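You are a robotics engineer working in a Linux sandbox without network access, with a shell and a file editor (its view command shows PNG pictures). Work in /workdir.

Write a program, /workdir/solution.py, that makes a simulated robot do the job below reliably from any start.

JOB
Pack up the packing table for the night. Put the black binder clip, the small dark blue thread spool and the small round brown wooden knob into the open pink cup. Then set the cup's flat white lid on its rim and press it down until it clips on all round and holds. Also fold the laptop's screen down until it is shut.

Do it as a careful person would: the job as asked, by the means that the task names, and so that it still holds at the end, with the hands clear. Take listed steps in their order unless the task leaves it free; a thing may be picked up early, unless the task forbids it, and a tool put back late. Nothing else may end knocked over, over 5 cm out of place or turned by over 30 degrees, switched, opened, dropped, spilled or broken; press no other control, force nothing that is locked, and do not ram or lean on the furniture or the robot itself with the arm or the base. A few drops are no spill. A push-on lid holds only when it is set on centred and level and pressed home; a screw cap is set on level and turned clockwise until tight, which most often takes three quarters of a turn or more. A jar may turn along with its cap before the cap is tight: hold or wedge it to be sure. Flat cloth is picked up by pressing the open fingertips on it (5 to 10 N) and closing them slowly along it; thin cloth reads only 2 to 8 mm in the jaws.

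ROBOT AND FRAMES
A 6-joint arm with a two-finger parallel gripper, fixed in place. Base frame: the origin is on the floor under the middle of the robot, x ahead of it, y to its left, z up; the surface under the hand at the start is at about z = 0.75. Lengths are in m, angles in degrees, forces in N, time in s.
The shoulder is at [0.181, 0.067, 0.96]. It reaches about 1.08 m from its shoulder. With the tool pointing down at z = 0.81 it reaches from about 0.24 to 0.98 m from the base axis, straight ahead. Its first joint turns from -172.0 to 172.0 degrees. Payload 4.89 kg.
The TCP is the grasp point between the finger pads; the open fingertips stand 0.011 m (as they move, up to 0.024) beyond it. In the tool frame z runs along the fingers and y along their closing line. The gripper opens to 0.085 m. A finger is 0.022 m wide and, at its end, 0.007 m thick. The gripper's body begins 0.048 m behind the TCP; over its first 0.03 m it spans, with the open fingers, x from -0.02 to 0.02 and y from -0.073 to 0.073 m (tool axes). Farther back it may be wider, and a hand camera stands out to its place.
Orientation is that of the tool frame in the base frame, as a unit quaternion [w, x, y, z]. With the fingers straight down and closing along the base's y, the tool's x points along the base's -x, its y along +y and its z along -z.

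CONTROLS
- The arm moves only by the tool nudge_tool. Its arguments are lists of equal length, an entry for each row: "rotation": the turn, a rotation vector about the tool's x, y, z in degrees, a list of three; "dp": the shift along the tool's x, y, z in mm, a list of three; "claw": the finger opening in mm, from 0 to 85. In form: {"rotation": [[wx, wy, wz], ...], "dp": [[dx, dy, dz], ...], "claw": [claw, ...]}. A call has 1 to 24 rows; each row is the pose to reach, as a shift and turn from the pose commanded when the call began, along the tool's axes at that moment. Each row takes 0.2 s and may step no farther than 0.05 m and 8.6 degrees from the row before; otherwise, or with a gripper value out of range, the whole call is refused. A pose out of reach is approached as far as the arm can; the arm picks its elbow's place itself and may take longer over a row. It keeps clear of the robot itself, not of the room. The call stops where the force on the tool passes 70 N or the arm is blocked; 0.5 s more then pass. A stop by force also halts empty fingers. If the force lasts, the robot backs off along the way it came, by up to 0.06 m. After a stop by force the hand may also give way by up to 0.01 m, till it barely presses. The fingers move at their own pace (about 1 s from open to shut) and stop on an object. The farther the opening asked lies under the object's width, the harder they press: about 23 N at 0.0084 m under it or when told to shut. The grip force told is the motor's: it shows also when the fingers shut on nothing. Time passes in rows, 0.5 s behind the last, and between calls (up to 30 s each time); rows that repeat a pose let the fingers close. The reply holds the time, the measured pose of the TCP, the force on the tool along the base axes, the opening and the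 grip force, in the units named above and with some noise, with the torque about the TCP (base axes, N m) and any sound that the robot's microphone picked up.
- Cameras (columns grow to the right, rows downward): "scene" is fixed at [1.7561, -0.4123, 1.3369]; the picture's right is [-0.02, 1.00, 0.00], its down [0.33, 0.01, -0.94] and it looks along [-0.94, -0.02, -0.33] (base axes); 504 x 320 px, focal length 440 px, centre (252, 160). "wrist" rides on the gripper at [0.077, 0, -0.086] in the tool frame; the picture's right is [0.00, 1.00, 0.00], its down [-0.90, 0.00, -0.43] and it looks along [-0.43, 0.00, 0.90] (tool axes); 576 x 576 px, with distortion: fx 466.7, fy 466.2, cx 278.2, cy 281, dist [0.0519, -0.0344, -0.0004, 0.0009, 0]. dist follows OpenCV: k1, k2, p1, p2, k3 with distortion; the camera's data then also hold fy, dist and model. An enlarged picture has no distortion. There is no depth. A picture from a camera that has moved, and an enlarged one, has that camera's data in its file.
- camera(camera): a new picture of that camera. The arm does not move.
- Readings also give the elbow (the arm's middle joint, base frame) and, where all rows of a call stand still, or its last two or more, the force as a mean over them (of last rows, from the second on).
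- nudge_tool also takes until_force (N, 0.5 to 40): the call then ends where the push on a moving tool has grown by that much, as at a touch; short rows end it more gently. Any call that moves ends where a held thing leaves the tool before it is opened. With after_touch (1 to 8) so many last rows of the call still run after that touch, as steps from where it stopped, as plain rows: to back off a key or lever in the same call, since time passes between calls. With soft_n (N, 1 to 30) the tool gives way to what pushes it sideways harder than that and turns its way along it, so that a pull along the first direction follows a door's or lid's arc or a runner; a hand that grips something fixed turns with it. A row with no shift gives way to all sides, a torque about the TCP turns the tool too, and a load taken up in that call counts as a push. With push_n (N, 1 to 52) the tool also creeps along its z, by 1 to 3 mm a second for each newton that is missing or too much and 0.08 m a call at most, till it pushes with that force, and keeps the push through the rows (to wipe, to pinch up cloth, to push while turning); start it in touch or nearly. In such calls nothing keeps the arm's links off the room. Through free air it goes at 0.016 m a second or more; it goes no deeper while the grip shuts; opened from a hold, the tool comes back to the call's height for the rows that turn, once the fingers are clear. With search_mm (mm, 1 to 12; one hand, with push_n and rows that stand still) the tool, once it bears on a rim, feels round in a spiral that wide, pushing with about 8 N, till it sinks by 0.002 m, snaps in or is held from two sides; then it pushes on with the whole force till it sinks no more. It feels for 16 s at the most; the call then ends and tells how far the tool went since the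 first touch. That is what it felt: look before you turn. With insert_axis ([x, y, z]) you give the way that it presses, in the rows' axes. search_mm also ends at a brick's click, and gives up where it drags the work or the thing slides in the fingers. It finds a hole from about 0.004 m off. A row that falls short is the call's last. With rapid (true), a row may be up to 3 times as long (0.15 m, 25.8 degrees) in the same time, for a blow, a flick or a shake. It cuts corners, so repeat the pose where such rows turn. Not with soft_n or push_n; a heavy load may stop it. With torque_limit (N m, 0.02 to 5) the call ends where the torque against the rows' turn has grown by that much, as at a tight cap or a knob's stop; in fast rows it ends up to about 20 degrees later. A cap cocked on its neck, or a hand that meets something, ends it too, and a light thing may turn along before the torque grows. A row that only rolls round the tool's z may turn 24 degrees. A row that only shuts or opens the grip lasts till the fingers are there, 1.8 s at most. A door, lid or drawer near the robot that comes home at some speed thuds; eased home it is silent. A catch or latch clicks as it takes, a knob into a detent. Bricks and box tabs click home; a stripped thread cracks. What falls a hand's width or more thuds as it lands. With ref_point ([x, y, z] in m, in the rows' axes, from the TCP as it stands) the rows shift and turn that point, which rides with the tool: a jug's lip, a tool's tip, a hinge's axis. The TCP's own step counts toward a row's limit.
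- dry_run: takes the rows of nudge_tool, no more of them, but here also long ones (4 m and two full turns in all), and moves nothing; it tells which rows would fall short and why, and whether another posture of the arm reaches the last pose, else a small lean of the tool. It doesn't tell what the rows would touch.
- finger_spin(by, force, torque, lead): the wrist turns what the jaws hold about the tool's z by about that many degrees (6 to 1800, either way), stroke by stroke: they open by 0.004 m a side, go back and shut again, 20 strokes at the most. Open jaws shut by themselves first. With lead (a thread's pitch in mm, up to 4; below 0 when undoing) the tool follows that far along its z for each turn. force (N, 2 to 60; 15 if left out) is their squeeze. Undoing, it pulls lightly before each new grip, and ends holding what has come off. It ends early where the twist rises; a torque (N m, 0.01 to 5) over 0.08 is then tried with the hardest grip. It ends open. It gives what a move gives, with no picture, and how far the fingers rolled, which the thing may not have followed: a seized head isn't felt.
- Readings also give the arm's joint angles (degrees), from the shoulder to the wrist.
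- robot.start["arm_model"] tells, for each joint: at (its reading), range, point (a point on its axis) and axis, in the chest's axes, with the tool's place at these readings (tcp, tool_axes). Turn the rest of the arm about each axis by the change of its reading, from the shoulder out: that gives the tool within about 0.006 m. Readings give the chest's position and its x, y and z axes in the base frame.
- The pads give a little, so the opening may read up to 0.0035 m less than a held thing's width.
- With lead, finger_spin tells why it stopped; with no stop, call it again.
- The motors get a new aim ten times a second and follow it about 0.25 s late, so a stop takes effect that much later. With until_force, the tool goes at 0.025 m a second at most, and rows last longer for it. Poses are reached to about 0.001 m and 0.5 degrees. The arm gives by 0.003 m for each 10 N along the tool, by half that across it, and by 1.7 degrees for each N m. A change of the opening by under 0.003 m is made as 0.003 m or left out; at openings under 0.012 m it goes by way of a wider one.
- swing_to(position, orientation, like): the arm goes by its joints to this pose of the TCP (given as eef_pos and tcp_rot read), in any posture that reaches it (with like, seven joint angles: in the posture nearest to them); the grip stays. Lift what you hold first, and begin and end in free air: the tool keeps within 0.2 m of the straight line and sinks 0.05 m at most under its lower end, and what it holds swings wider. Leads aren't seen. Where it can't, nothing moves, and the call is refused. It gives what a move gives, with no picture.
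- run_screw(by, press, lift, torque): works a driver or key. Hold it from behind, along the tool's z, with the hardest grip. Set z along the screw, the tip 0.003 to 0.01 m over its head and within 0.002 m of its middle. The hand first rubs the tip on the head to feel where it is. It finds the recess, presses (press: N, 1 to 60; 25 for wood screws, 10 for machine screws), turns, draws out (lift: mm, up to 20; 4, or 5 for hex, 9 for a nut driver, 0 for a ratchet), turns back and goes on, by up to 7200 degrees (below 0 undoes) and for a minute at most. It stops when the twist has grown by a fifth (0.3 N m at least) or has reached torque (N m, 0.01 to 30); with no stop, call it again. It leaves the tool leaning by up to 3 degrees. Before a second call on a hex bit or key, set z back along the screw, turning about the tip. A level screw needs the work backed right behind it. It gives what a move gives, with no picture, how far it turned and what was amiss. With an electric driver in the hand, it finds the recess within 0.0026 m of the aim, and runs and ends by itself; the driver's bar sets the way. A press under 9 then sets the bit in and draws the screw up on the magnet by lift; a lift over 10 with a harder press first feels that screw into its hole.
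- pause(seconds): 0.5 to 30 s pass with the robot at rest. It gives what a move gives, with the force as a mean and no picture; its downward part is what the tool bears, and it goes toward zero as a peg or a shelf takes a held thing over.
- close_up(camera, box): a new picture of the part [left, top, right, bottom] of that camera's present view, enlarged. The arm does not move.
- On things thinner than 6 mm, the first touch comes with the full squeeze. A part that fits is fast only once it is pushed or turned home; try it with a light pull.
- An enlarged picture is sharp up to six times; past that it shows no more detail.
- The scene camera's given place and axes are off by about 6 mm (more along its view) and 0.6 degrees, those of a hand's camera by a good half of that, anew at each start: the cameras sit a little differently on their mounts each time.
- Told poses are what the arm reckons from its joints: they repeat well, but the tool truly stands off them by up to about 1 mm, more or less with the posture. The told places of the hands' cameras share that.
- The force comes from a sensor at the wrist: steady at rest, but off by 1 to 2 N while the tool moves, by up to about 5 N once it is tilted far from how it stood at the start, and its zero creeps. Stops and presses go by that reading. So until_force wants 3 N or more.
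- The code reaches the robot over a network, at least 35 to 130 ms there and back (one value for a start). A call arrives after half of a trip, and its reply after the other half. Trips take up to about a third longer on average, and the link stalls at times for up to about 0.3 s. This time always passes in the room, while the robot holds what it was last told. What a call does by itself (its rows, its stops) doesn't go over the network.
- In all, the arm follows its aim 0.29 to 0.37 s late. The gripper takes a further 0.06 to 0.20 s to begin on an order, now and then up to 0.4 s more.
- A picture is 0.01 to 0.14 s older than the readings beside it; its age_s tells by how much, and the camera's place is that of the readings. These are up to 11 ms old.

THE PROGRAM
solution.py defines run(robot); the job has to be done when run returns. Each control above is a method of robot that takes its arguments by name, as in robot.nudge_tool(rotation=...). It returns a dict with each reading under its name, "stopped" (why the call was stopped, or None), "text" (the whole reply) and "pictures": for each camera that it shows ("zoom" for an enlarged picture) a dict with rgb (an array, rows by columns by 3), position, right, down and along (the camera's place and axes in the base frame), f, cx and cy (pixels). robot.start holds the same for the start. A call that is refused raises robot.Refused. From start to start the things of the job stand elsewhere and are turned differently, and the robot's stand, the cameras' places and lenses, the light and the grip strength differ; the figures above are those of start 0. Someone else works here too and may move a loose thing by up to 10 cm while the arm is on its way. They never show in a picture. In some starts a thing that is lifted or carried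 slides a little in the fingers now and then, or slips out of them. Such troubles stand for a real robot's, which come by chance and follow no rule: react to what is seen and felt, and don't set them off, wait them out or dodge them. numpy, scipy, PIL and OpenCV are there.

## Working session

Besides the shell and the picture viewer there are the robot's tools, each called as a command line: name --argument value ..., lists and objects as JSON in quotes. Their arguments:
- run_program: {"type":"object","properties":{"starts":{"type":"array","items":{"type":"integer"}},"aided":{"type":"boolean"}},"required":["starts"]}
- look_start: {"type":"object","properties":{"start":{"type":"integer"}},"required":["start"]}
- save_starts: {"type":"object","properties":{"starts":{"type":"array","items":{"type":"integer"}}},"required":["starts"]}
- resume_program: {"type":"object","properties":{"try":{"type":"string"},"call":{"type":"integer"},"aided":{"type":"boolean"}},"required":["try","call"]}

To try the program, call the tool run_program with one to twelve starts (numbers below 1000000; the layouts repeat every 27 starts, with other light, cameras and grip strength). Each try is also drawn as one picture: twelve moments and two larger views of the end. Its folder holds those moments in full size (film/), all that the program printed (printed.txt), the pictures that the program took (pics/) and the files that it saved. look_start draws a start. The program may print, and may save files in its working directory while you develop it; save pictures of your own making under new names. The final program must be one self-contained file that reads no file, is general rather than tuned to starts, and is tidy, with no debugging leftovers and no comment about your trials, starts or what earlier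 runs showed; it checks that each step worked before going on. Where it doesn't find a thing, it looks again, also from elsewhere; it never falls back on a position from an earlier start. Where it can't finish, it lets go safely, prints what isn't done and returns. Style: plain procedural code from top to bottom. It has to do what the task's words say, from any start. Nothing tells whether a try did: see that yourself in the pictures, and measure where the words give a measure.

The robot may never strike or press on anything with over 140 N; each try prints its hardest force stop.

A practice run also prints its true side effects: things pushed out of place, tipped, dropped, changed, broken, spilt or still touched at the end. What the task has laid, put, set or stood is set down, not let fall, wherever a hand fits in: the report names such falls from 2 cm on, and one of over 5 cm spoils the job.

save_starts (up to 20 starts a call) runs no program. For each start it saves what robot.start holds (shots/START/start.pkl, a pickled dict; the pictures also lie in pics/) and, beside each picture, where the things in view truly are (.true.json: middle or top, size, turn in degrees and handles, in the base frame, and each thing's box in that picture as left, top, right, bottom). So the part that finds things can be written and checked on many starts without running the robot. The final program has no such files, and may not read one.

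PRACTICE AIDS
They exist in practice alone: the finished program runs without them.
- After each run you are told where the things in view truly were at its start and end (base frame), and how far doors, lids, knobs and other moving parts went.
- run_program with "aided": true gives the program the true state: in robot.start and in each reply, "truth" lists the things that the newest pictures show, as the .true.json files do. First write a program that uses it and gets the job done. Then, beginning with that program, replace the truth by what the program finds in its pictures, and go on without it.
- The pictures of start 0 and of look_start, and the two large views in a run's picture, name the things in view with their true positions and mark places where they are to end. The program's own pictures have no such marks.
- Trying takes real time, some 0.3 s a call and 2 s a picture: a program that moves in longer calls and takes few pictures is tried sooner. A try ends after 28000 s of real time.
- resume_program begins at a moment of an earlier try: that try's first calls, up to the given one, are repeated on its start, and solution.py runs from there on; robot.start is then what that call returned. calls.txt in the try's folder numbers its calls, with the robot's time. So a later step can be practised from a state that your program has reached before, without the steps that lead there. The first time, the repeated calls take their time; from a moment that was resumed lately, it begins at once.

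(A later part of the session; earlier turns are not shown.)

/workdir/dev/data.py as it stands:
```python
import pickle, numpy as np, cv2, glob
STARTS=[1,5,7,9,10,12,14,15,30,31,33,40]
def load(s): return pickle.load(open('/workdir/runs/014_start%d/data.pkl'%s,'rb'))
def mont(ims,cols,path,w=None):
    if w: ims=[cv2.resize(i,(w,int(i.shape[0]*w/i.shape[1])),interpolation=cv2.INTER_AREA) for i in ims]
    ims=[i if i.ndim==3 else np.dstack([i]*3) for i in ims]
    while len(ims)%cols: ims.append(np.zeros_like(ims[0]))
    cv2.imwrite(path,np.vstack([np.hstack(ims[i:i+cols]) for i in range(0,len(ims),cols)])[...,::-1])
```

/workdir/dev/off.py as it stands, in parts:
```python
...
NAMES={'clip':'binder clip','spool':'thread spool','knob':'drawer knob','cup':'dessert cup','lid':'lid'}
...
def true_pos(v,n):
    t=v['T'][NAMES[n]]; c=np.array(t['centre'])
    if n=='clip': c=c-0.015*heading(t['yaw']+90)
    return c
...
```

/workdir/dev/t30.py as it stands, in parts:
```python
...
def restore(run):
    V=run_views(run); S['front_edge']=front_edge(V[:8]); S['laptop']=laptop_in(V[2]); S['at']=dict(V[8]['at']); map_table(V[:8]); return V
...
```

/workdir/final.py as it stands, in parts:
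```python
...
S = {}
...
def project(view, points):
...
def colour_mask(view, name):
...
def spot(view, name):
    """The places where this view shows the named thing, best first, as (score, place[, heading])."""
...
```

```bash
cd /workdir && cat src/f_lid.py src/g_laptop.py src/z_run.py; cat dev/build.sh dev/dbg.py
```

```text
# ----------------------------------------------------------------- the lid

def lid_grip_point(tool, short, centre):
    """Where the TCP goes for the fingers' front corners to stand this much short of the lid's middle."""
    corner = centre - short * ahead_of(tool) + LID_PINCH * UP
    return corner - tool @ [-0.011, 0, 0.011]


def held_lid(points):
    """Points of the held lid, given from the middle of its lower edge, in the tool's frame."""
    tool = tool_axes(0, LID_LEAN)
    return (points + np.array([LID_AHEAD, 0, -lid_grip_point(tool, 0, np.zeros(3))[2]])) @ tool


def seat_point(tool):
    """Where the TCP goes for the held lid's near edge to lie level with the rim and just outside it."""
    return at_height(S['at']['cup'], RIM_Z) - LID_R * ahead_of(tool) - tool @ held_lid([-LID_R, 0, 0])


def plan_seat():
    """The most upright tool that can set the lid on the cup, near edge first."""
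    outward = bearing(S['at']['cup'] - SHOULDER)

    def cost(option):
        tool = tool_axes(*option)
        way = seat_point(tool) + np.outer([0, 0.03], UP)
        return (1000 * trouble(way, tool, hand_shape(0.085), 0.02, ['cup', 'lid']).sum()
                + option[1] + 0.05 * abs(option[0] - outward))

    return tool_axes(*min(product(outward + np.arange(-60, 61, 10), LID_LEAN + np.arange(4, 25, 2)), key=cost))


def above_seat():
    tool = plan_seat()
    return seat_point(tool) + 0.06 * UP, tool


def plan_lid_grip(facet):
    """The pose above the lid from which the fingers can take it by its edge, with room for it to slide."""
    seat_yaw = bearing(ahead_of(plan_seat()))

    def cost(yaw):
        tool = tool_axes(yaw, LID_LEAN)
        way = [lid_grip_point(tool, short, S['at']['lid']) + rise * UP
               for short, rise in ((0.019, 0), (0.032, 0), (0.032, 0.05), (0.032, HOVER))]
        slid = S['at']['lid'] + 0.025 * heading(yaw)
        return (1000 * trouble(way, tool, hand_shape(0.085), 0.018, ['lid']).sum()
                + 500 * max(0.005 - gaps(slid + LID_R * circle(16), ['lid']).min(), 0)
                + 500 * max(S['front_edge'] + LID_R - slid[0], 0) + 0.05 * abs(yaw - seat_yaw))

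    tool = tool_axes(min(np.arange(-157.5, 60, LID_FACET) + facet % LID_FACET, key=cost), LID_LEAN)
    return lid_grip_point(tool, 0.03, S['at']['lid']) + HOVER * UP, tool


def holding_lid():
    return S['claw'] < 85 and S['width'] > 0.081


def let_go_of_lid():
    jaws(0.085)
    move(S['tcp'] - 0.008 * ahead_of(S['tool']), None, 0.004)
    move(S['tcp'] + 0.06 * UP, None, 0.02)


def pick_lid():
    """The lid is wider than the jaws: slide them on to its near side and pinch it there."""
    tool = S['tool']
    start = lid_grip_point(tool, 0.03, S['at']['lid'])
    move(start + 0.016 * UP, tool, 0.02)
    if not move(start + 0.003 * UP, tool, 0.004, until_force=4):
        settle(start, tool)
        move(lid_grip_point(tool, 0.019, S['at']['lid']), tool, 0.002)
        jaws(0.077)
        if holding_lid():
            move(S['tcp'] + 0.02 * UP, tool, 0.01)
    if not holding_lid():
        let_go_of_lid()
    return holding_lid()


def seat_lid():
    """Carry the lid over the cup, hook its near edge over the rim and slide it forward into its seat."""
    tool = plan_seat()
    seat, ahead, cup = seat_point(tool), ahead_of(tool), S['at']['cup']
    load = [(*point, 0.005) for point in held_lid((LID_R - 0.005) * circle(12) + 0.005 * UP)]
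    beside = 0.125 * heading(bearing(S['at'].pop('lid') - cup))
    travel(seat + beside + 0.012 * UP, tool, load)
    if holding_lid():
        move(seat - 0.004 * ahead + 0.012 * UP, tool, 0.025)
    if holding_lid() and not cup_below(look()):
        put_down(load)
    if holding_lid():
        # The chord in the jaws shortens as the lid creeps forward.
        seat = seat - max(0.085 - S['width'] - 0.0004, 0) / 0.8 * ahead
        settle(seat - 0.004 * ahead + 0.004 * UP, tool)
        move(seat - 0.004 * ahead - 0.0035 * UP, tool, 0.001, until_force=3)
    if holding_lid():
        move(at_height(seat + 0.002 * ahead, S['tcp'][2] + 0.0003), tool, 0.001)
    S['at']['lid'] = at_height(S['tcp'] + LID_AHEAD * ahead_of(S['tool']), TABLE_Z)
    let_go_of_lid()


def tool_at_cup(way, width, extra_cost=lambda tool: 0):
    """The most upright tool that reaches, with room, the places at the cup that way(tool) gives."""
    outward = bearing(S['at']['cup'] - SHOULDER)

    def cost(option):
        tool = tool_axes(outward + option[0], option[1])
        return (1000 * trouble(way(tool), tool, hand_shape(width), 0.015, ['cup', 'lid']).sum()
                + option[1] + 0.05 * abs(option[0]) + extra_cost(tool))

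    turn, lean = min(product(range(-60, 61, 15), range(0, 45, 2)), key=cost)
    return tool_axes(outward + turn, lean)


def nudge_lid(lid):
    """Push a lid that lies askew from its low side, with both fingers, till its skirt meets the rim."""
    offset = at_height(lid, TABLE_Z) - S['at']['cup']
    low = heading(bearing(offset + 0.1 * lid_axes(lid)[:, 2]))
    length = max(offset @ low, 0.0015) + 0.004

    def way(tool):
        side = np.sign(low @ ahead_of(tool))
        back = side * ahead_of(tool)
        touch = at_height(lid, RIM_Z - 0.002) + 0.031 * back - tool @ [0.011 * side, 0, tip_length(0.075)]
        return [touch + 0.012 * back + 0.04 * UP, touch + 0.012 * back, touch, touch - length * low]

    tool = tool_at_cup(way, 0.075, lambda tool: 100 * (1 - abs(low @ ahead_of(tool))))
    above, beside, touch, end = way(tool)
    S['claw'] = 75.0
    travel(above, tool)
    if not move(beside, tool, 0.005, until_force=4) and not move(touch, tool, 0.003, until_force=5):
        move(end, tool, 0.0015, until_force=5)
    jaws(0.085)
    move(S['tcp'] + 0.4 * (beside - touch), tool, 0.003)
    move(S['tcp'] + 0.05 * UP, tool, 0.02)


def press_lid():
    """Press the lid's middle with the shut fingers. Returns whether it was heard to clip on."""
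    def way(tool):
        corner = tool @ [0.011 * min(abs(tool[2, 0]) / 0.05, 1), 0, tip_length(0)]
        return at_height(S['at']['cup'], RIM_Z + LID_H) - corner + np.outer([0, 0.04], UP)

    tool = tool_at_cup(way, 0)
    top, above = way(tool)
    S['claw'] = 0.0
    travel(top + 0.025 * UP, tool)
    jaws(0)
    free = S['force'][2]
    touched = move(top - 0.009 * UP, tool, 0.002, until_force=4)
    for _ in range(14 if touched else 0):
        if 'heard: snap' in S['text'] or S['force'][2] - free > 55 or S['tcp'][2] < top[2] - 0.012:
            break
        send([(S['tcp'] - 0.002 * UP, S['tool'])])
    snapped = 'heard: snap' in S['text']
    print('pressed %.4f %.0f' % (S['tcp'][2] - top[2], S['force'][2] - free))
    move(above, tool, 0.015)
    return snapped


def fetch_lid():
    """Take the lid from the table and lay it on the cup. Returns False if it cannot be had."""
    for attempt in range(15):
        # The skirt has flats, and only a pinch across two of them holds.
        twist = LID_FACET / 4 * (0, 0, 1, -1, 2)[attempt % 5]
        if close_look('lid', lambda: plan_lid_grip(S['facet'] + twist)) is None:
            return False
        if pick_lid():
            seat_lid()
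            S['facet'] = bearing(ahead_of(S['tool']))
            return True
    return False


def close_cup():
    """Lay the lid on the cup and press it home. Returns whether it has clipped on and lies level."""
    snapped, presses = False, 0
    for _ in range(14):
        S['claw'] = 85.0
        travel(*above_seat())
        view = look()
        lid = lid_on_rim(view)
        print('lid', lid if lid is None else np.round(np.append(1000 * (lid[:3] - S['at']['cup']), np.degrees(lid[3:])), 1))
        if lid is None:
            before, snapped, presses = S['at']['cup'], False, 0
            if not (follow(view, 'cup') and apart(before, S['at']['cup']) < 0.01 or close_look('cup', above_seat)):
                return False
            if not fetch_lid():
                return False
        elif np.hypot(*lid[3:]) > np.radians(1.5):
            S['at']['cup'] = cup_under(view, lid)
            nudge_lid(lid)
        elif snapped or presses == 3:
            return snapped
        else:
            S['at']['cup'] = at_height(lid, TABLE_Z)
            snapped, presses = press_lid(), presses + 1
    return False


# -------------------------------------------------------------- the laptop

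def on_screen(angle, radius, along):
    """The point of the screen's plane that lies this far from the hinge and this far left of its middle."""
    yaw = S['laptop'][2]
    return at_height(S['laptop'], HINGE_Z) + along * heading(yaw + 90) + radius * screen_way(yaw, angle)


def pinch_pose(angle, radius, twist=0):
    """The fingers across the screen's top edge, twisted about their tips in the sense that shuts it."""
    way, side = screen_way(S['laptop'][2], angle - twist), heading(S['laptop'][2] + 90)
    return on_screen(angle, radius, 0.11) + tip_length(0.006) * way, np.column_stack([side, np.cross(side, way), -way])


def twisted_pinch(angle, radius):
    """The most twisted pinch that the arm reaches at this angle, or None."""
    for twist in range(PINCH_TWIST, -1, -1):
        tcp, tool = pinch_pose(angle, radius, twist)
        if wrist_joints(tcp[None], tool)[1][0]:
            return tcp, tool
    return None


def swing_screen():
    """Pinch the screen and turn it most of the way down. Returns whether it stayed in the fingers.

    A push on the upright screen would slide the whole laptop, so the twisted hand turns the stiff hinge.
    """
    angle, radius = S['laptop'][3], PINCH_RADIUS
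    S['claw'] = 45.0
    if travel(*pinch_pose(angle, 0.27)) or move(*pinch_pose(angle, radius), 0.01, until_force=6):
        move(*pinch_pose(angle, 0.27), 0.02)
        return False
    send([(S['tcp'], S['tool'])] * 2)
    free = S['force']
    jaws(0)
    held = 0.003 < S['width'] < 0.012 and not move(*pinch_pose(angle, radius, PINCH_TWIST), 0.015)
    while held:
        arc = [a for a in angle - np.arange(2, 13, 2) if a > 52 and twisted_pinch(a, radius)]
        if not arc:
            break
        held = not send([twisted_pinch(a, radius) for a in arc]) and S['width'] > 0.003
        angle = arc[-1]
        # Keep the push towards the hinge light; once the screen leans forward, it steadies the base.
        push = (S['force'] - free) @ screen_way(S['laptop'][2], angle)
        radius += np.clip(0.0003 * (push - (8 if angle < 85 else 0)), -0.003, 0.003)
    S['laptop'][3] = angle
    move(*pinch_pose(angle, radius), 0.015)
    jaws(0.045)
    move(*pinch_pose(angle, 0.25, -25), 0.012)
    return held


def push_screen():
    """Push the screen's back down with the shut fingers. Returns whether it is felt to lie on the keys."""
    tool, first = tool_axes(S['laptop'][2], 15), S['laptop'][3] + 15
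    corner = tool @ [0.011, 0, tip_length(0)]
    S['claw'] = 0.0
    travel(on_screen(first, 0.2, 0.03) - corner, tool)
    send([(on_screen(a, 0.17 + 0.03 * a / first, 0.03) - corner, tool) for a in np.arange(first - 3, 7, -3)])
    shut = False
    for _ in range(3):
        touched = move(on_screen(-3, 0.17, 0.03) - corner, tool, 0.001, until_force=15)
        shut = bool(touched) and (S['tcp'] + corner)[2] < HINGE_Z + 0.007
        if shut or S['force'][2] > 35:
            break
    move(S['tcp'] + 0.15 * UP)
    return shut


def find_laptop():
    """Look for the open laptop from above its keys. Returns whether it is seen."""
    x, y, z, yaw, lean = STATIONS[2]
    for dx, dy in ((0, 0), (0.04, 0.08), (0.02, -0.08), (-0.06, 0)):
        laptop = laptop_in(look_from(x + dx, y + dy, z, yaw, lean))
        if laptop is not None:
            S['laptop'] = laptop
            return True
    return False


def shut_laptop():
    """Returns whether the laptop is shut."""
    for _ in range(3):
        if not find_laptop() and (S['laptop'] is None or S['laptop'][3] > 85):
            return False
        if S['laptop'][3] < 85 or swing_screen():
            if push_screen():
                S['laptop'][3] = 0
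                return True
    return False


# ------------------------------------------------------------------ the job

def clear_hand():
    """Set down whatever the fingers still hold and lift them clear."""
    if holding_lid() or S['claw'] == 0 and S['width'] > 0.02:
        put_down([(0, 0, 0.026, 0.016)])
    jaws(max(S['claw'] / 1000, 0.045))
    move(at_height(S['tcp'], max(S['tcp'][2], TABLE_Z + 0.2)))


def run(robot):
    S.clear()
    S.update(robot=robot, claw=85.0, mount=np.zeros(8), at={}, fallen=set(), laptop=None,
             room=np.ones((1, 1)), handles_ahead=1, facet=LID_FACET / 2)
    note(robot.start)
    S['camera_place'] = S['tool'].T @ (np.array(robot.start['pictures']['wrist']['position']) - S['tcp'])
    done = dict.fromkeys(('clip in the cup', 'spool in the cup', 'knob in the cup', 'lid on', 'laptop shut'), False)
    try:
        survey()
        for name in ('clip', 'spool', 'knob'):
            done[name + ' in the cup'] = pack(name)
        if sum(done.values()) == 3:
            done['lid on'] = close_cup()
        done['laptop shut'] = shut_laptop()
    except robot.Refused as refusal:
        print('The robot refused a move:', refusal)
    try:
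        clear_hand()
    except robot.Refused as refusal:
        print('The hand could not be taken clear:', refusal)
    left = [step for step in done if not done[step]]
    print('Not done: ' + ', '.join(left) if left else 'The table is packed up.')
cd /workdir; cat src/*.py > final.py; if [ "$1" = final ]; then cp final.py solution.py; else cat final.py dev/dbg.py $1 > solution.py; fi; python -m pyflakes solution.py 2>/dev/null; python -c "import solution"


# ---- debug wrapper (development only)
import pickle, time as _time
_N={'clip':'binder clip','spool':'thread spool','knob':'drawer knob','cup':'dessert cup','lid':'lid'}
_D={'views':[],'T':{},'t':0}
class _Spy:
    def __init__(s,r): s._r=r; s.start=r.start; s.Refused=r.Refused; s.n=0
    def __getattr__(s,k):
        f=getattr(s._r,k)
        def g(**kw):
            r=f(**kw); s.n+=1; _D['t']=r.get('time',_D['t'])
            if k=='camera':
                _D['T'].update({t['name']:t for t in r.get('truth') or []})
                _D['views'].append(dict(tag=_D.get('tag'),n=s.n,pic=r['pictures'][kw['camera']],p=S['tcp'],R=S['tool'],w=S['width'],truth=r.get('truth') or [],mount=S['mount'],place=S['camera_place'],at=dict(S['at']),cast=S.get('cast'),held=S.get('lid_held')))
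            else:
                h=[l for l in r['text'].split('\n') if l.startswith('heard')]
                if h or (r['stopped'] and ('until_force' not in kw or 'asked' not in r['stopped'] or _D.get('tag') in ('pick','release_in_cup','pick_lid','swing_screen'))):
                    print('  !',s.n,_D.get('tag'),(r['stopped'] or '')[:40],h or '',np.round(r['eef_pos'],4).tolist(),'w',r['width'])
            return r
        return g
def _tr(n):
    t=_D['T'].get(_N[n]); return t and np.array(t['centre'])
def _wrap(name,after=None):
    f=globals().get(name)
    if f is None: return
    def g(*a,**k):
        old=_D.get('tag'); _D['tag']=name; _D['arg']=a
        try: r=f(*a,**k)
        finally: _D['tag']=old
        if after: after(a,r)
        return r
    globals()[name]=g
def _ang():
    return np.round(Rotation.from_matrix(S['tool']@np.diag([-1.,1,-1])).as_euler('ZYX',degrees=True)*[1,-1,1]).astype(int).tolist()
def _say(tag): return lambda a,r: print(' ',S['robot'].n,tag,*[x for x in a if isinstance(x,str)],r if r is None or isinstance(r,(bool,np.bool_,float,str)) else 'ok',_ang(),'w',S['width'])
_wrap('survey',lambda a,r: print('found',*['%s:%s'%(n,'?' if _tr(n) is None else '%.0f'%(1000*apart(p,_tr(n)))) for n,p in S['at'].items()],S['laptop'] is not None))
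_wrap('close_look')
for _n in ('search','put_down'): _wrap(_n,_say(_n))
for _n in ('pick','release_in_cup','pick_lid','press_lid','nudge_lid','swing_screen'): _wrap(_n,_say(_n))
for _n in ('carry_to_cup','seat_lid','push_screen','close_cup'): _wrap(_n)
_run=run
def run(robot):
    t0=_time.process_time()
    try: _run(_Spy(robot))
    finally:
        pickle.dump(_D['views'],open('data.pkl','wb')); print('t',_D['t'],'cpu %.0f'%(_time.process_time()-t0),'calls',S['robot'].n,'pics',len(_D['views']))
```

```bash
cd /workdir && cat dev/off.py dev/t30.py dev/t37.py dev/t33.py; ls; ls runs* 2>/dev/null | head -100
```

```text
import sys, time; sys.path.insert(0,'/workdir/dev')
from data import *
for f in sorted(glob.glob('/workdir/src/*.py')): exec(compile(open(f).read(),f,'exec'))
np.set_printoptions(precision=2,suppress=True,linewidth=200)
CLIP_PROFILE=((-0.010,0),(-0.008,0.016),(0.005,0.0125),(0.010,0.002))
def tip_length(w): return np.sqrt(0.0575**2-(0.037-(0.0853-w)/2)**2)-0.033
NAMES={'clip':'binder clip','spool':'thread spool','knob':'drawer knob','cup':'dessert cup','lid':'lid'}
def views_of(s,cal=False):
    d=load(s); S.clear(); S['fallen']=set(); S['front_edge']=0; S['laptop']=None; S['camera_place']=np.array([.077,0,-.086]); S['mount']=np.zeros(8) if cal else pickle.load(open('/workdir/dev/mounts8.pkl','rb'))[s]
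    V=[make_view(x['pic'],x['p'],x['R'],x['w']) for x in d]
    T={}
    for x in d:
        for t in x['truth']: T.setdefault(t['name'],t)
    for x,v in zip(d,V):
        T=dict(T,**{t['name']:t for t in x['truth']}); v['T']=T; v['rgb']=x['pic']['rgb']; v['tag']=x['tag']
    return V
def true_pos(v,n):
    t=v['T'][NAMES[n]]; c=np.array(t['centre'])
    if n=='clip': c=c-0.015*heading(t['yaw']+90)
    return c
def run_views(name):
    d=pickle.load(open(glob.glob('/workdir/runs/%s/**/data.pkl'%name,recursive=True)[0],'rb'))
    S.clear(); S.update(front_edge=0,camera_place=d[-1]['place'],mount=d[-1]['mount'],fallen=set(),laptop=None,room=np.ones((1,1))); V=[]; T={}
    for x in d:
        v=make_view(x['pic'],x['p'],x['R'],x['w']); T=dict(T,**{t['name']:t for t in x['truth']})
        v.update(T=T,rgb=x['pic']['rgb'],tag=x['tag'],n=x['n'],p=x['p'],R=x['R'],w=x['w'],at=x['at'],held=x.get('held')); V.append(v)
    return V
def lab(v,im=None):
    im=(v['rgb'] if im is None else im).copy(); cv2.putText(im,'%d %s'%(v['n'],v['tag']),(5,25),0,0.8,(255,255,0),2); return im
from off import *
def restore(run):
    V=run_views(run); S['front_edge']=front_edge(V[:8]); S['laptop']=laptop_in(V[2]); S['at']=dict(V[8]['at']); map_table(V[:8]); return V
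if __name__=='__main__':
  for run in sys.argv[1:]:
    V=restore(run)
    for v in V:
        if v['tag']!='close_cup': continue
        S['at']=dict(v['at']); lid=lid_on_rim(v)
        if lid is None or np.hypot(*lid[3:])<0.026: continue
        axes = lid_axes(lid); offset = at_height(lid, TABLE_Z) - S['at']['cup']
        low = heading(bearing(offset + 0.1 * axes[:, 2])); edge = lid[:3] + axes @ (LID_R * low + 0.004 * UP)
        length = max(offset @ low, 0.0015) + 0.005
        tool = fingertip_tool(np.array([edge + 0.025 * low, edge - length * low]))
        c=np.array(v['T']['dessert cup']['centre']); d=v['T']['lid']['centre']-c
        print(run,v['n'],'true',np.round(1000*d[:2]),'%.0f'%bearing(d),'est',np.round(1000*offset[:2]),'low %.0f'%bearing(low),'len %.0f'%(1000*length),'edge z %.4f'%edge[2],'yaw %.0f lean %.0f'%(bearing(-tool[:,0]),lean_of(tool)))
"""detector scores on stored runs: t37.py names runprefix..."""
import os
from off import *
from t30 import restore
from multiprocessing import Pool
names=sys.argv[1].split(',')
def one(run):
    cv2.setNumThreads(1)
    try: V=restore(run)
    except Exception as e: return []
    out=[]; seen=set()
    for v in V:
        key=tuple(np.round(v['p'],2))+tuple(np.round(v['R'][0],1))+tuple(tuple(v['T'][NAMES[n]]['centre']) for n in names if NAMES[n] in v['T'])
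        if key in seen: continue
        seen.add(key); S['at']=dict(v['at'])
        for n in names:
            if NAMES[n] not in v['T']: 
                T=[w['T'] for w in V if NAMES[n] in w['T']]
                if not T: continue
                v['T']=dict(v['T'],**{NAMES[n]:T[0][NAMES[n]]})
            tp=true_pos(v,n); t=v['T'][NAMES[n]]; c=v['T'].get('dessert cup',{'centre':(9,9)})['centre']
            ontable=tp[2]<0.79 and (n=='cup' or apart(tp,c)>0.045) and v['w']>0.05
            px=project(v,tp+1.3*RADIUS[n]*circle(8)); vis=ontable and sample(v['open'],px).min()>0 and laptop_gaps(np.linspace(tp+0.01*UP,v['eye'],60)).min()>0.012
            ss=[s for s in spot(v,n)]; near=[s for s in ss if apart(s[1],tp)<0.025]
            dist=np.linalg.norm(v['eye']-tp)
            ye=0 if n!='clip' or not near else abs((near[0][2]-t['yaw']+90+180)%360-180)
            if vis: out.append((n,run,v['n'],v['tag'],'seen',dist,near[0][0] if near else 0,1000*apart(near[0][1],tp) if near else 0,ye,t.get('tilt',0)))
            for s in ss:
                if apart(s[1],tp)>=0.025 and s[0]>SURE[n]-0.1 and v['w']>0.05: out.append((n,run,v['n'],v['tag'],'false',dist,s[0],np.round(s[1][:2],3),0,0))
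    return out
runs=[os.path.basename(r) for a in sys.argv[2:] for r in sorted(glob.glob('/workdir/runs/'+a+'*'))]
with Pool(os.cpu_count()) as p: R=sum(p.map(one,runs,1),[])
pickle.dump(R,open('/tmp/R.pkl','wb'))
for n in names:
    for lab_,lo,hi in (('close',0,0.3),('far',0.3,0.75)):
        r=[x for x in R if x[0]==n and x[4]=='seen' and lo<x[5]<=hi]; hit=[x for x in r if x[6]>SURE[n]]
        e=np.array([x[7] for x in hit] or [0]); print(n,lab_,len(r),'hit',len(hit),'score p5 %.2f'%np.percentile([x[6] for x in hit] or [0],5),'err med %.1f p95 %.1f max %.1f'%(np.median(e),np.percentile(e,95),e.max()))
        if lab_=='close': print('   bad:',*['%s:%d(%.2f,%.0fmm,%d,t%d)'%(x[1],x[2],x[6],x[7],x[8],x[9]) for x in r if x[6]<=SURE[n] or x[7]>4.5 or x[8]>8][:24])
    print('   false:',*['%s:%d(%.2f,%s)'%(x[1],x[2],x[6],x[7]) for x in sorted([x for x in R if x[0]==n and x[4]=='false'],key=lambda x:-x[6])][:8])
"""t33.py run:n:name ... full views with sightings"""
from off import *
from t30 import restore
ims=[]
for spec in sys.argv[1:]:
    run,ns,name=spec.split(':'); V=restore(run)
    for v in V:
        if str(v['n']) not in ns.split(','): continue
        S['at']=dict(v['at']); im=v['rgb'].copy(); tp=true_pos(v,name)
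        ss=spot(v,name); print(run,v['n'],v['tag'],'tcp',np.round(v['p'],3).tolist(),'true',np.round(tp,3).tolist(),v['T'][NAMES[name]]['yaw'],v['T'][NAMES[name]].get('tilt'),'at',v['at'].get(name) is not None and np.round(v['at'][name],3).tolist(),[(round(s[0],2),np.round(1000*(s[1]-tp)[:2]).tolist(),*s[2:]) for s in ss],'blobs',[np.round(1000*(b.mean(0)-tp)[:2]).tolist() for b in (blobs(v,name) if name!='lid' else [])][:6])
        cv2.circle(im,tuple(int(x) for x in project(v,tp)),40,(255,255,0),1)
        for s in ss: cv2.circle(im,tuple(int(x) for x in project(v,s[1])),3,(0,255,0),-1)
        ims.append(lab(v,im))
mont(ims,4,'/tmp/m.png',400)
dev
final.py
m.png
m0.png
m1.png
mw.png
pics
runs
shots
show.py
solution.py
src
start0
002_start5
003_start5
004_start5
005_start0
006_start4
007_start0
007_start4
008_start10
009_start0
009_start13
009_start2
009_start3
009_start6
009_start8
010_start0
010_start2
010_start3
010_start8
011_start0
011_start13
011_start3
011_start6
011_start8
012_start0
013_start0
013_start13
013_start4
014_start1
014_start10
014_start12
014_start14
014_start15
014_start30
014_start31
014_start33
014_start40
014_start5
014_start7
014_start9
015_start1
015_start12
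015_start6
016_start0
016_start1
016_start12
016_start4
017_start1
018_start0
018_start1
018_start28
019_start1
019_start13
019_start39
020_start1
020_start12
020_start29
020_start32
020_start35
020_start4
021_start1
021_start30
022_start1
023_start1
023_start31
024_start12
024_start29
024_start33
024_start35
024_start36
024_start4
025_start33
026_start33
027_start33
028_start1
028_start12
028_start33
029_start1
030_start1
030_start12
031_start27
031_start28
031_start30
031_start31
031_start32
031_start34
031_start37
031_start38
032_start30
033_start37
034_start1
034_start32
```

```bash
cd /workdir/dev && time python t37.py spool,knob,clip,lid 014 020 024 031
```

```text
spool close 40 hit 37 score p5 0.52 err med 1.2 p95 19.1 max 21.8
   bad: 020_start35:330(0.87,7mm,0,t90) 020_start35:385(0.82,9mm,0,t90) 020_start35:414(0.84,9mm,0,t90) 020_start35:443(0.83,9mm,0,t90) 031_start34:56(0.00,0mm,0,t0) 031_start34:62(0.50,22mm,0,t0) 031_start34:65(0.00,0mm,0,t0) 031_start37:46(0.52,17mm,0,t0) 031_start37:49(0.53,19mm,0,t0) 031_start37:57(0.52,19mm,0,t0) 031_start37:65(0.46,16mm,0,t0) 031_start37:71(0.53,10mm,0,t0) 031_start37:74(0.53,11mm,0,t0)
spool far 98 hit 96 score p5 0.70 err med 1.3 p95 3.3 max 4.6
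   false: 031_start30:34(0.79,[0.59 0.16]) 031_start30:27(0.73,[0.6  0.15]) 024_start12:3(0.70,[ 0.77 -0.09]) 020_start35:210(0.53,[ 0.8  -0.06])
knob close 61 hit 60 score p5 0.85 err med 0.8 p95 3.0 max 3.9
   bad: 031_start32:65(0.00,0mm,0,t0)
knob far 162 hit 160 score p5 0.81 err med 1.2 p95 3.1 max 4.6
   false: 024_start35:66(0.87,[ 0.48 -0.99]) 020_start12:239(0.84,[ 0.33 -0.6 ]) 031_start37:198(0.69,[ 0.54 -0.95]) 031_start38:15(0.69,[ 0.47 -1.01])
clip close 37 hit 37 score p5 0.88 err med 1.8 p95 7.3 max 15.3
   bad: 020_start1:27(1.04,1mm,180,t0) 020_start12:27(1.18,2mm,179,t0) 020_start12:40(1.26,1mm,180,t0) 020_start12:51(0.98,4mm,179,t0) 020_start29:27(0.93,9mm,2,t0) 020_start29:57(1.07,1mm,179,t0) 020_start32:27(1.11,1mm,178,t0) 020_start35:28(1.01,4mm,180,t0) 020_start35:39(0.99,4mm,179,t0) 020_start35:60(0.99,2mm,179,t0) 020_start4:27(1.14,1mm,180,t0) 020_start4:39(0.87,15mm,2,t97) 024_start12:27(1.00,2mm,179,t0) 024_start12:42(1.14,3mm,179,t0) 024_start29:27(1.17,2mm,178,t0) 024_start33:31(0.86,3mm,179,t0) 024_start35:27(1.18,2mm,180,t0) 024_start35:76(1.06,2mm,179,t0) 024_start35:88(1.17,2mm,179,t0) 024_start36:27(1.01,2mm,178,t0) 024_start4:27(1.14,2mm,180,t0) 024_start4:35(1.03,2mm,180,t0) 024_start4:38(0.95,1mm,176,t0) 031_start27:27(1.22,3mm,180,t0)
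clip far 53 hit 44 score p5 0.82 err med 1.8 p95 7.0 max 9.2
   false: 031_start30:102(0.75,[ 0.54 -0.91]) 024_start4:21(0.72,[ 0.54 -0.96]) 031_start34:18(0.72,[ 0.54 -0.86]) 031_start30:84(0.71,[ 0.54 -0.91]) 031_start30:121(0.71,[ 0.54 -0.91]) 020_start4:347(0.71,[ 0.54 -0.96]) 020_start4:236(0.71,[ 0.54 -0.96]) 020_start4:193(0.71,[ 0.54 -0.96])
lid close 22 hit 19 score p5 1.00 err med 0.9 p95 1.9 max 2.1
   bad: 031_start37:126(0.00,0mm,0,t0) 031_start37:132(0.00,0mm,0,t0) 031_start37:158(0.00,0mm,0,t0)
lid far 190 hit 190 score p5 1.00 err med 0.9 p95 2.4 max 4.4
   false:
real	1m37.462s
user	3m0.670s
sys	0m4.038s
```

```bash
cd /workdir/dev && sed -i "s/near\[0\]\[2\]-t\['yaw'\]+90+180/near[0][2]-t['yaw']-90+180/" t37.py && cat > t40.py <<'EOF'
"""crops round a thing: t40.py name run:n,n ..."""
from off import *
from t30 import restore
name=sys.argv[1]; ims=[]
for spec in sys.argv[2:]:
    run,ns=spec.split(':'); V=restore(run)
    for v in V:
        if str(v['n']) not in ns.split(','): continue
        S['at']=dict(v['at']); tp=true_pos(v,name); ss=spot(v,name)
        im=v['rgb'].copy(); m=colour_mask(v,name).astype(np.uint8)
        c=project(v,tp).astype(int); h=int(0.045*467/np.linalg.norm(v['eye']-tp))
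        def crop(a): return cv2.resize(cv2.getRectSubPix(a,(2*h,2*h),tuple(map(float,c))),(240,240),interpolation=cv2.INTER_LINEAR)
        ov=im.copy(); ov[m>0]=(0.5*ov[m>0]+(0,127,0)).astype(np.uint8)
        ch=np.clip(128+400*v['yellow'],0,255).astype(np.uint8)
        a=np.vstack([crop(im),crop(ov),crop(np.dstack([ch]*3))]); cv2.putText(a,'%s:%d'%(run[-7:],v['n']),(3,15),0,0.5,(255,255,0),1); ims.append(a)
        print(run,v['n'],v['tag'],[(round(s[0],2),np.round(1000*(s[1]-tp)[:2]).tolist(),*s[2:]) for s in ss],v['T'][NAMES[name]]['yaw'],v['T'][NAMES[name]].get('tilt'))
cv2.imwrite('/tmp/m.png',np.hstack(ims)[...,::-1])
EOF
python t40.py spool 031_start34:56,62 031_start37:46,65,71 020_start35:330,385
```

```text
031_start34 56 close_look [] 145.0 0
031_start34 62 close_look [(np.float64(0.5), [-21.0, 6.0])] 145.0 0
031_start37 46 close_look [(np.float64(0.52), [-16.0, 3.0])] -20.0 0
031_start37 65 close_look [(np.float64(0.46), [-14.0, 8.0])] -122.0 0
031_start37 71 close_look [(np.float64(0.53), [-10.0, -3.0])] -122.0 0
020_start35 330 close_look [(np.float64(0.87), [-5.0, -5.0])] -126.0 90
020_start35 385 close_look [(np.float64(0.82), [-4.0, 8.0])] 118.0 90
```

View /tmp/m.png

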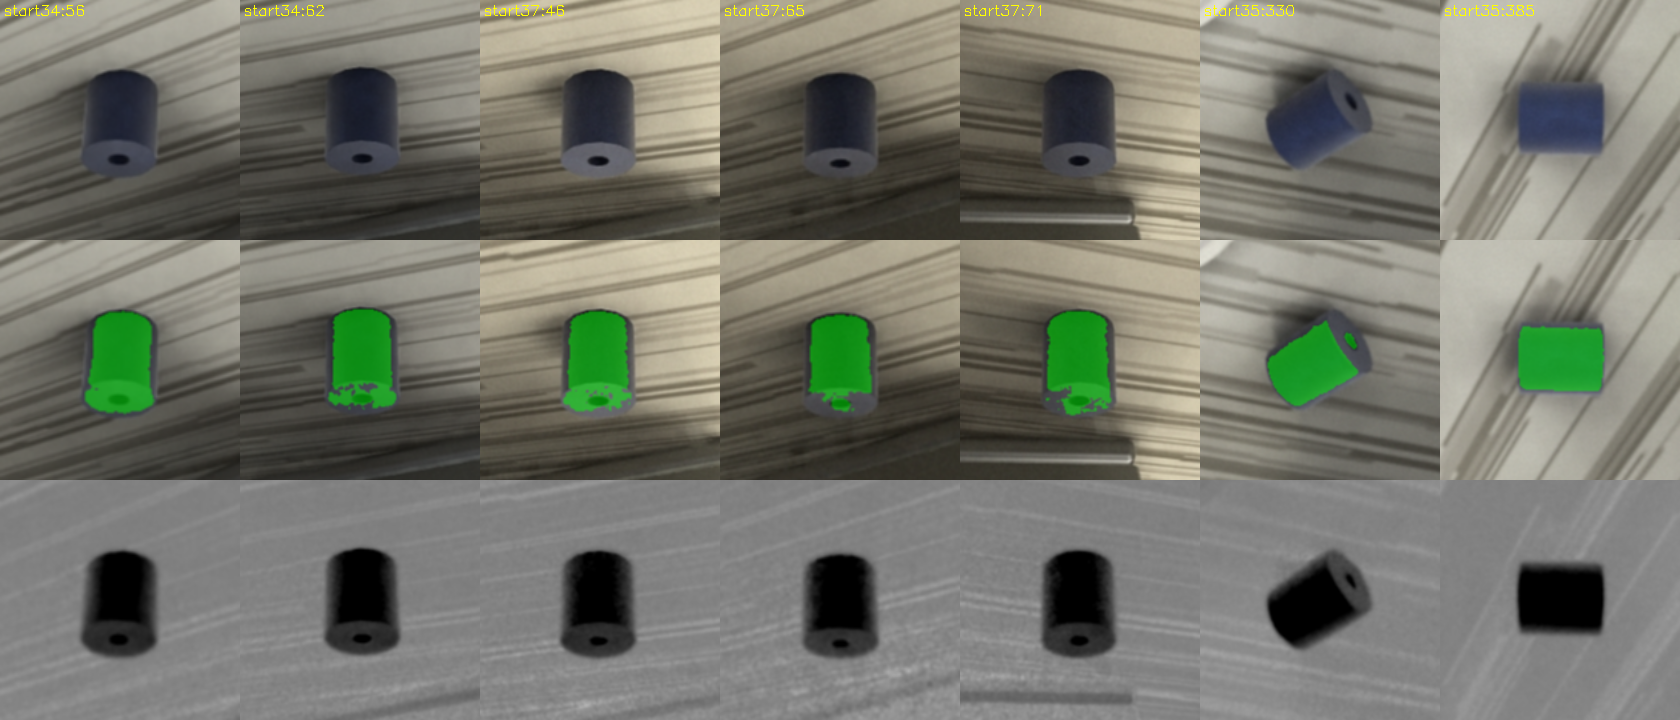

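```bash
cd /workdir/dev && python t33.py 031_start30:34,27:spool 024_start12:3:spool 020_start35:210:spool 024_start35:66:knob 020_start12:239:knob 031_start37:198:knob 031_start38:15:knob 2>&1 | cut -c1-330
```

```text
031_start30 27 close_look tcp [0.328, -0.014, 0.888] true [0.451, -0.464, 0.765] -95.0 0 at [0.451, -0.465, 0.75] [(np.float64(0.73), [145.0, 619.0])] blobs [[143.0, 618.0]]
031_start30 34 close_look tcp [0.327, -0.015, 0.888] true [0.451, -0.464, 0.765] -95.0 0 at [0.451, -0.465, 0.75] [(np.float64(0.79), [143.0, 620.0])] blobs [[140.0, 618.0]]
024_start12 3 survey tcp [0.42, -0.0, 1.2] true [0.533, -0.146, 0.765] -115.0 0 at False [(np.float64(0.88), [1.0, -0.0]), (np.float64(0.7), [238.0, 60.0])] blobs [[220.0, 63.0], [1.0, -0.0]]
020_start35 210 search tcp [0.45, -0.15, 1.12] true [0.543, -0.216, 0.765] 167.0 0 at [0.543, -0.216, 0.75] [(np.float64(0.89), [0.0, 1.0]), (np.float64(0.53), [252.0, 154.0])] blobs [[244.0, 150.0], [-0.0, 1.0]]
024_start35 66 search tcp [0.381, -0.66, 1.2] true [0.511, -0.682, 0.762] 99.0 0 at [0.511, -0.682, 0.75] [(np.float64(0.87), [-26.0, -307.0]), (np.float64(0.84), [0.0, 1.0])] blobs [[-237.0, -329.0], [-30.0, -294.0], [-1.0, 3.0]]
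020_start12 239 close_look tcp [0.329, -0.596, 0.89] true [0.37, -0.821, 0.909] 169.0 161 at [0.329, -0.597, 0.75] [(np.float64(0.84), [-37.0, 217.0])] blobs [[-39.0, 221.0]]
031_start37 198 search tcp [0.38, -0.659, 1.2] true [0.581, -0.734, 0.777] 59.0 24 at False [(np.float64(0.69), [-39.0, -214.0])] blobs [[-42.0, -264.0], [-197.0, -258.0], [-260.0, -245.0], [-45.0, -202.0], [12.0, -5.0], [-471.0, 112.0]]
031_start38 15 survey tcp [0.38, -0.66, 1.2] true [0.313, -0.658, 0.762] 22.0 0 at False [(np.float64(0.87), [0.0, -0.0]), (np.float64(0.69), [161.0, -348.0])] blobs [[161.0, -345.0], [-41.0, -315.0], [1.0, 1.0]]
```

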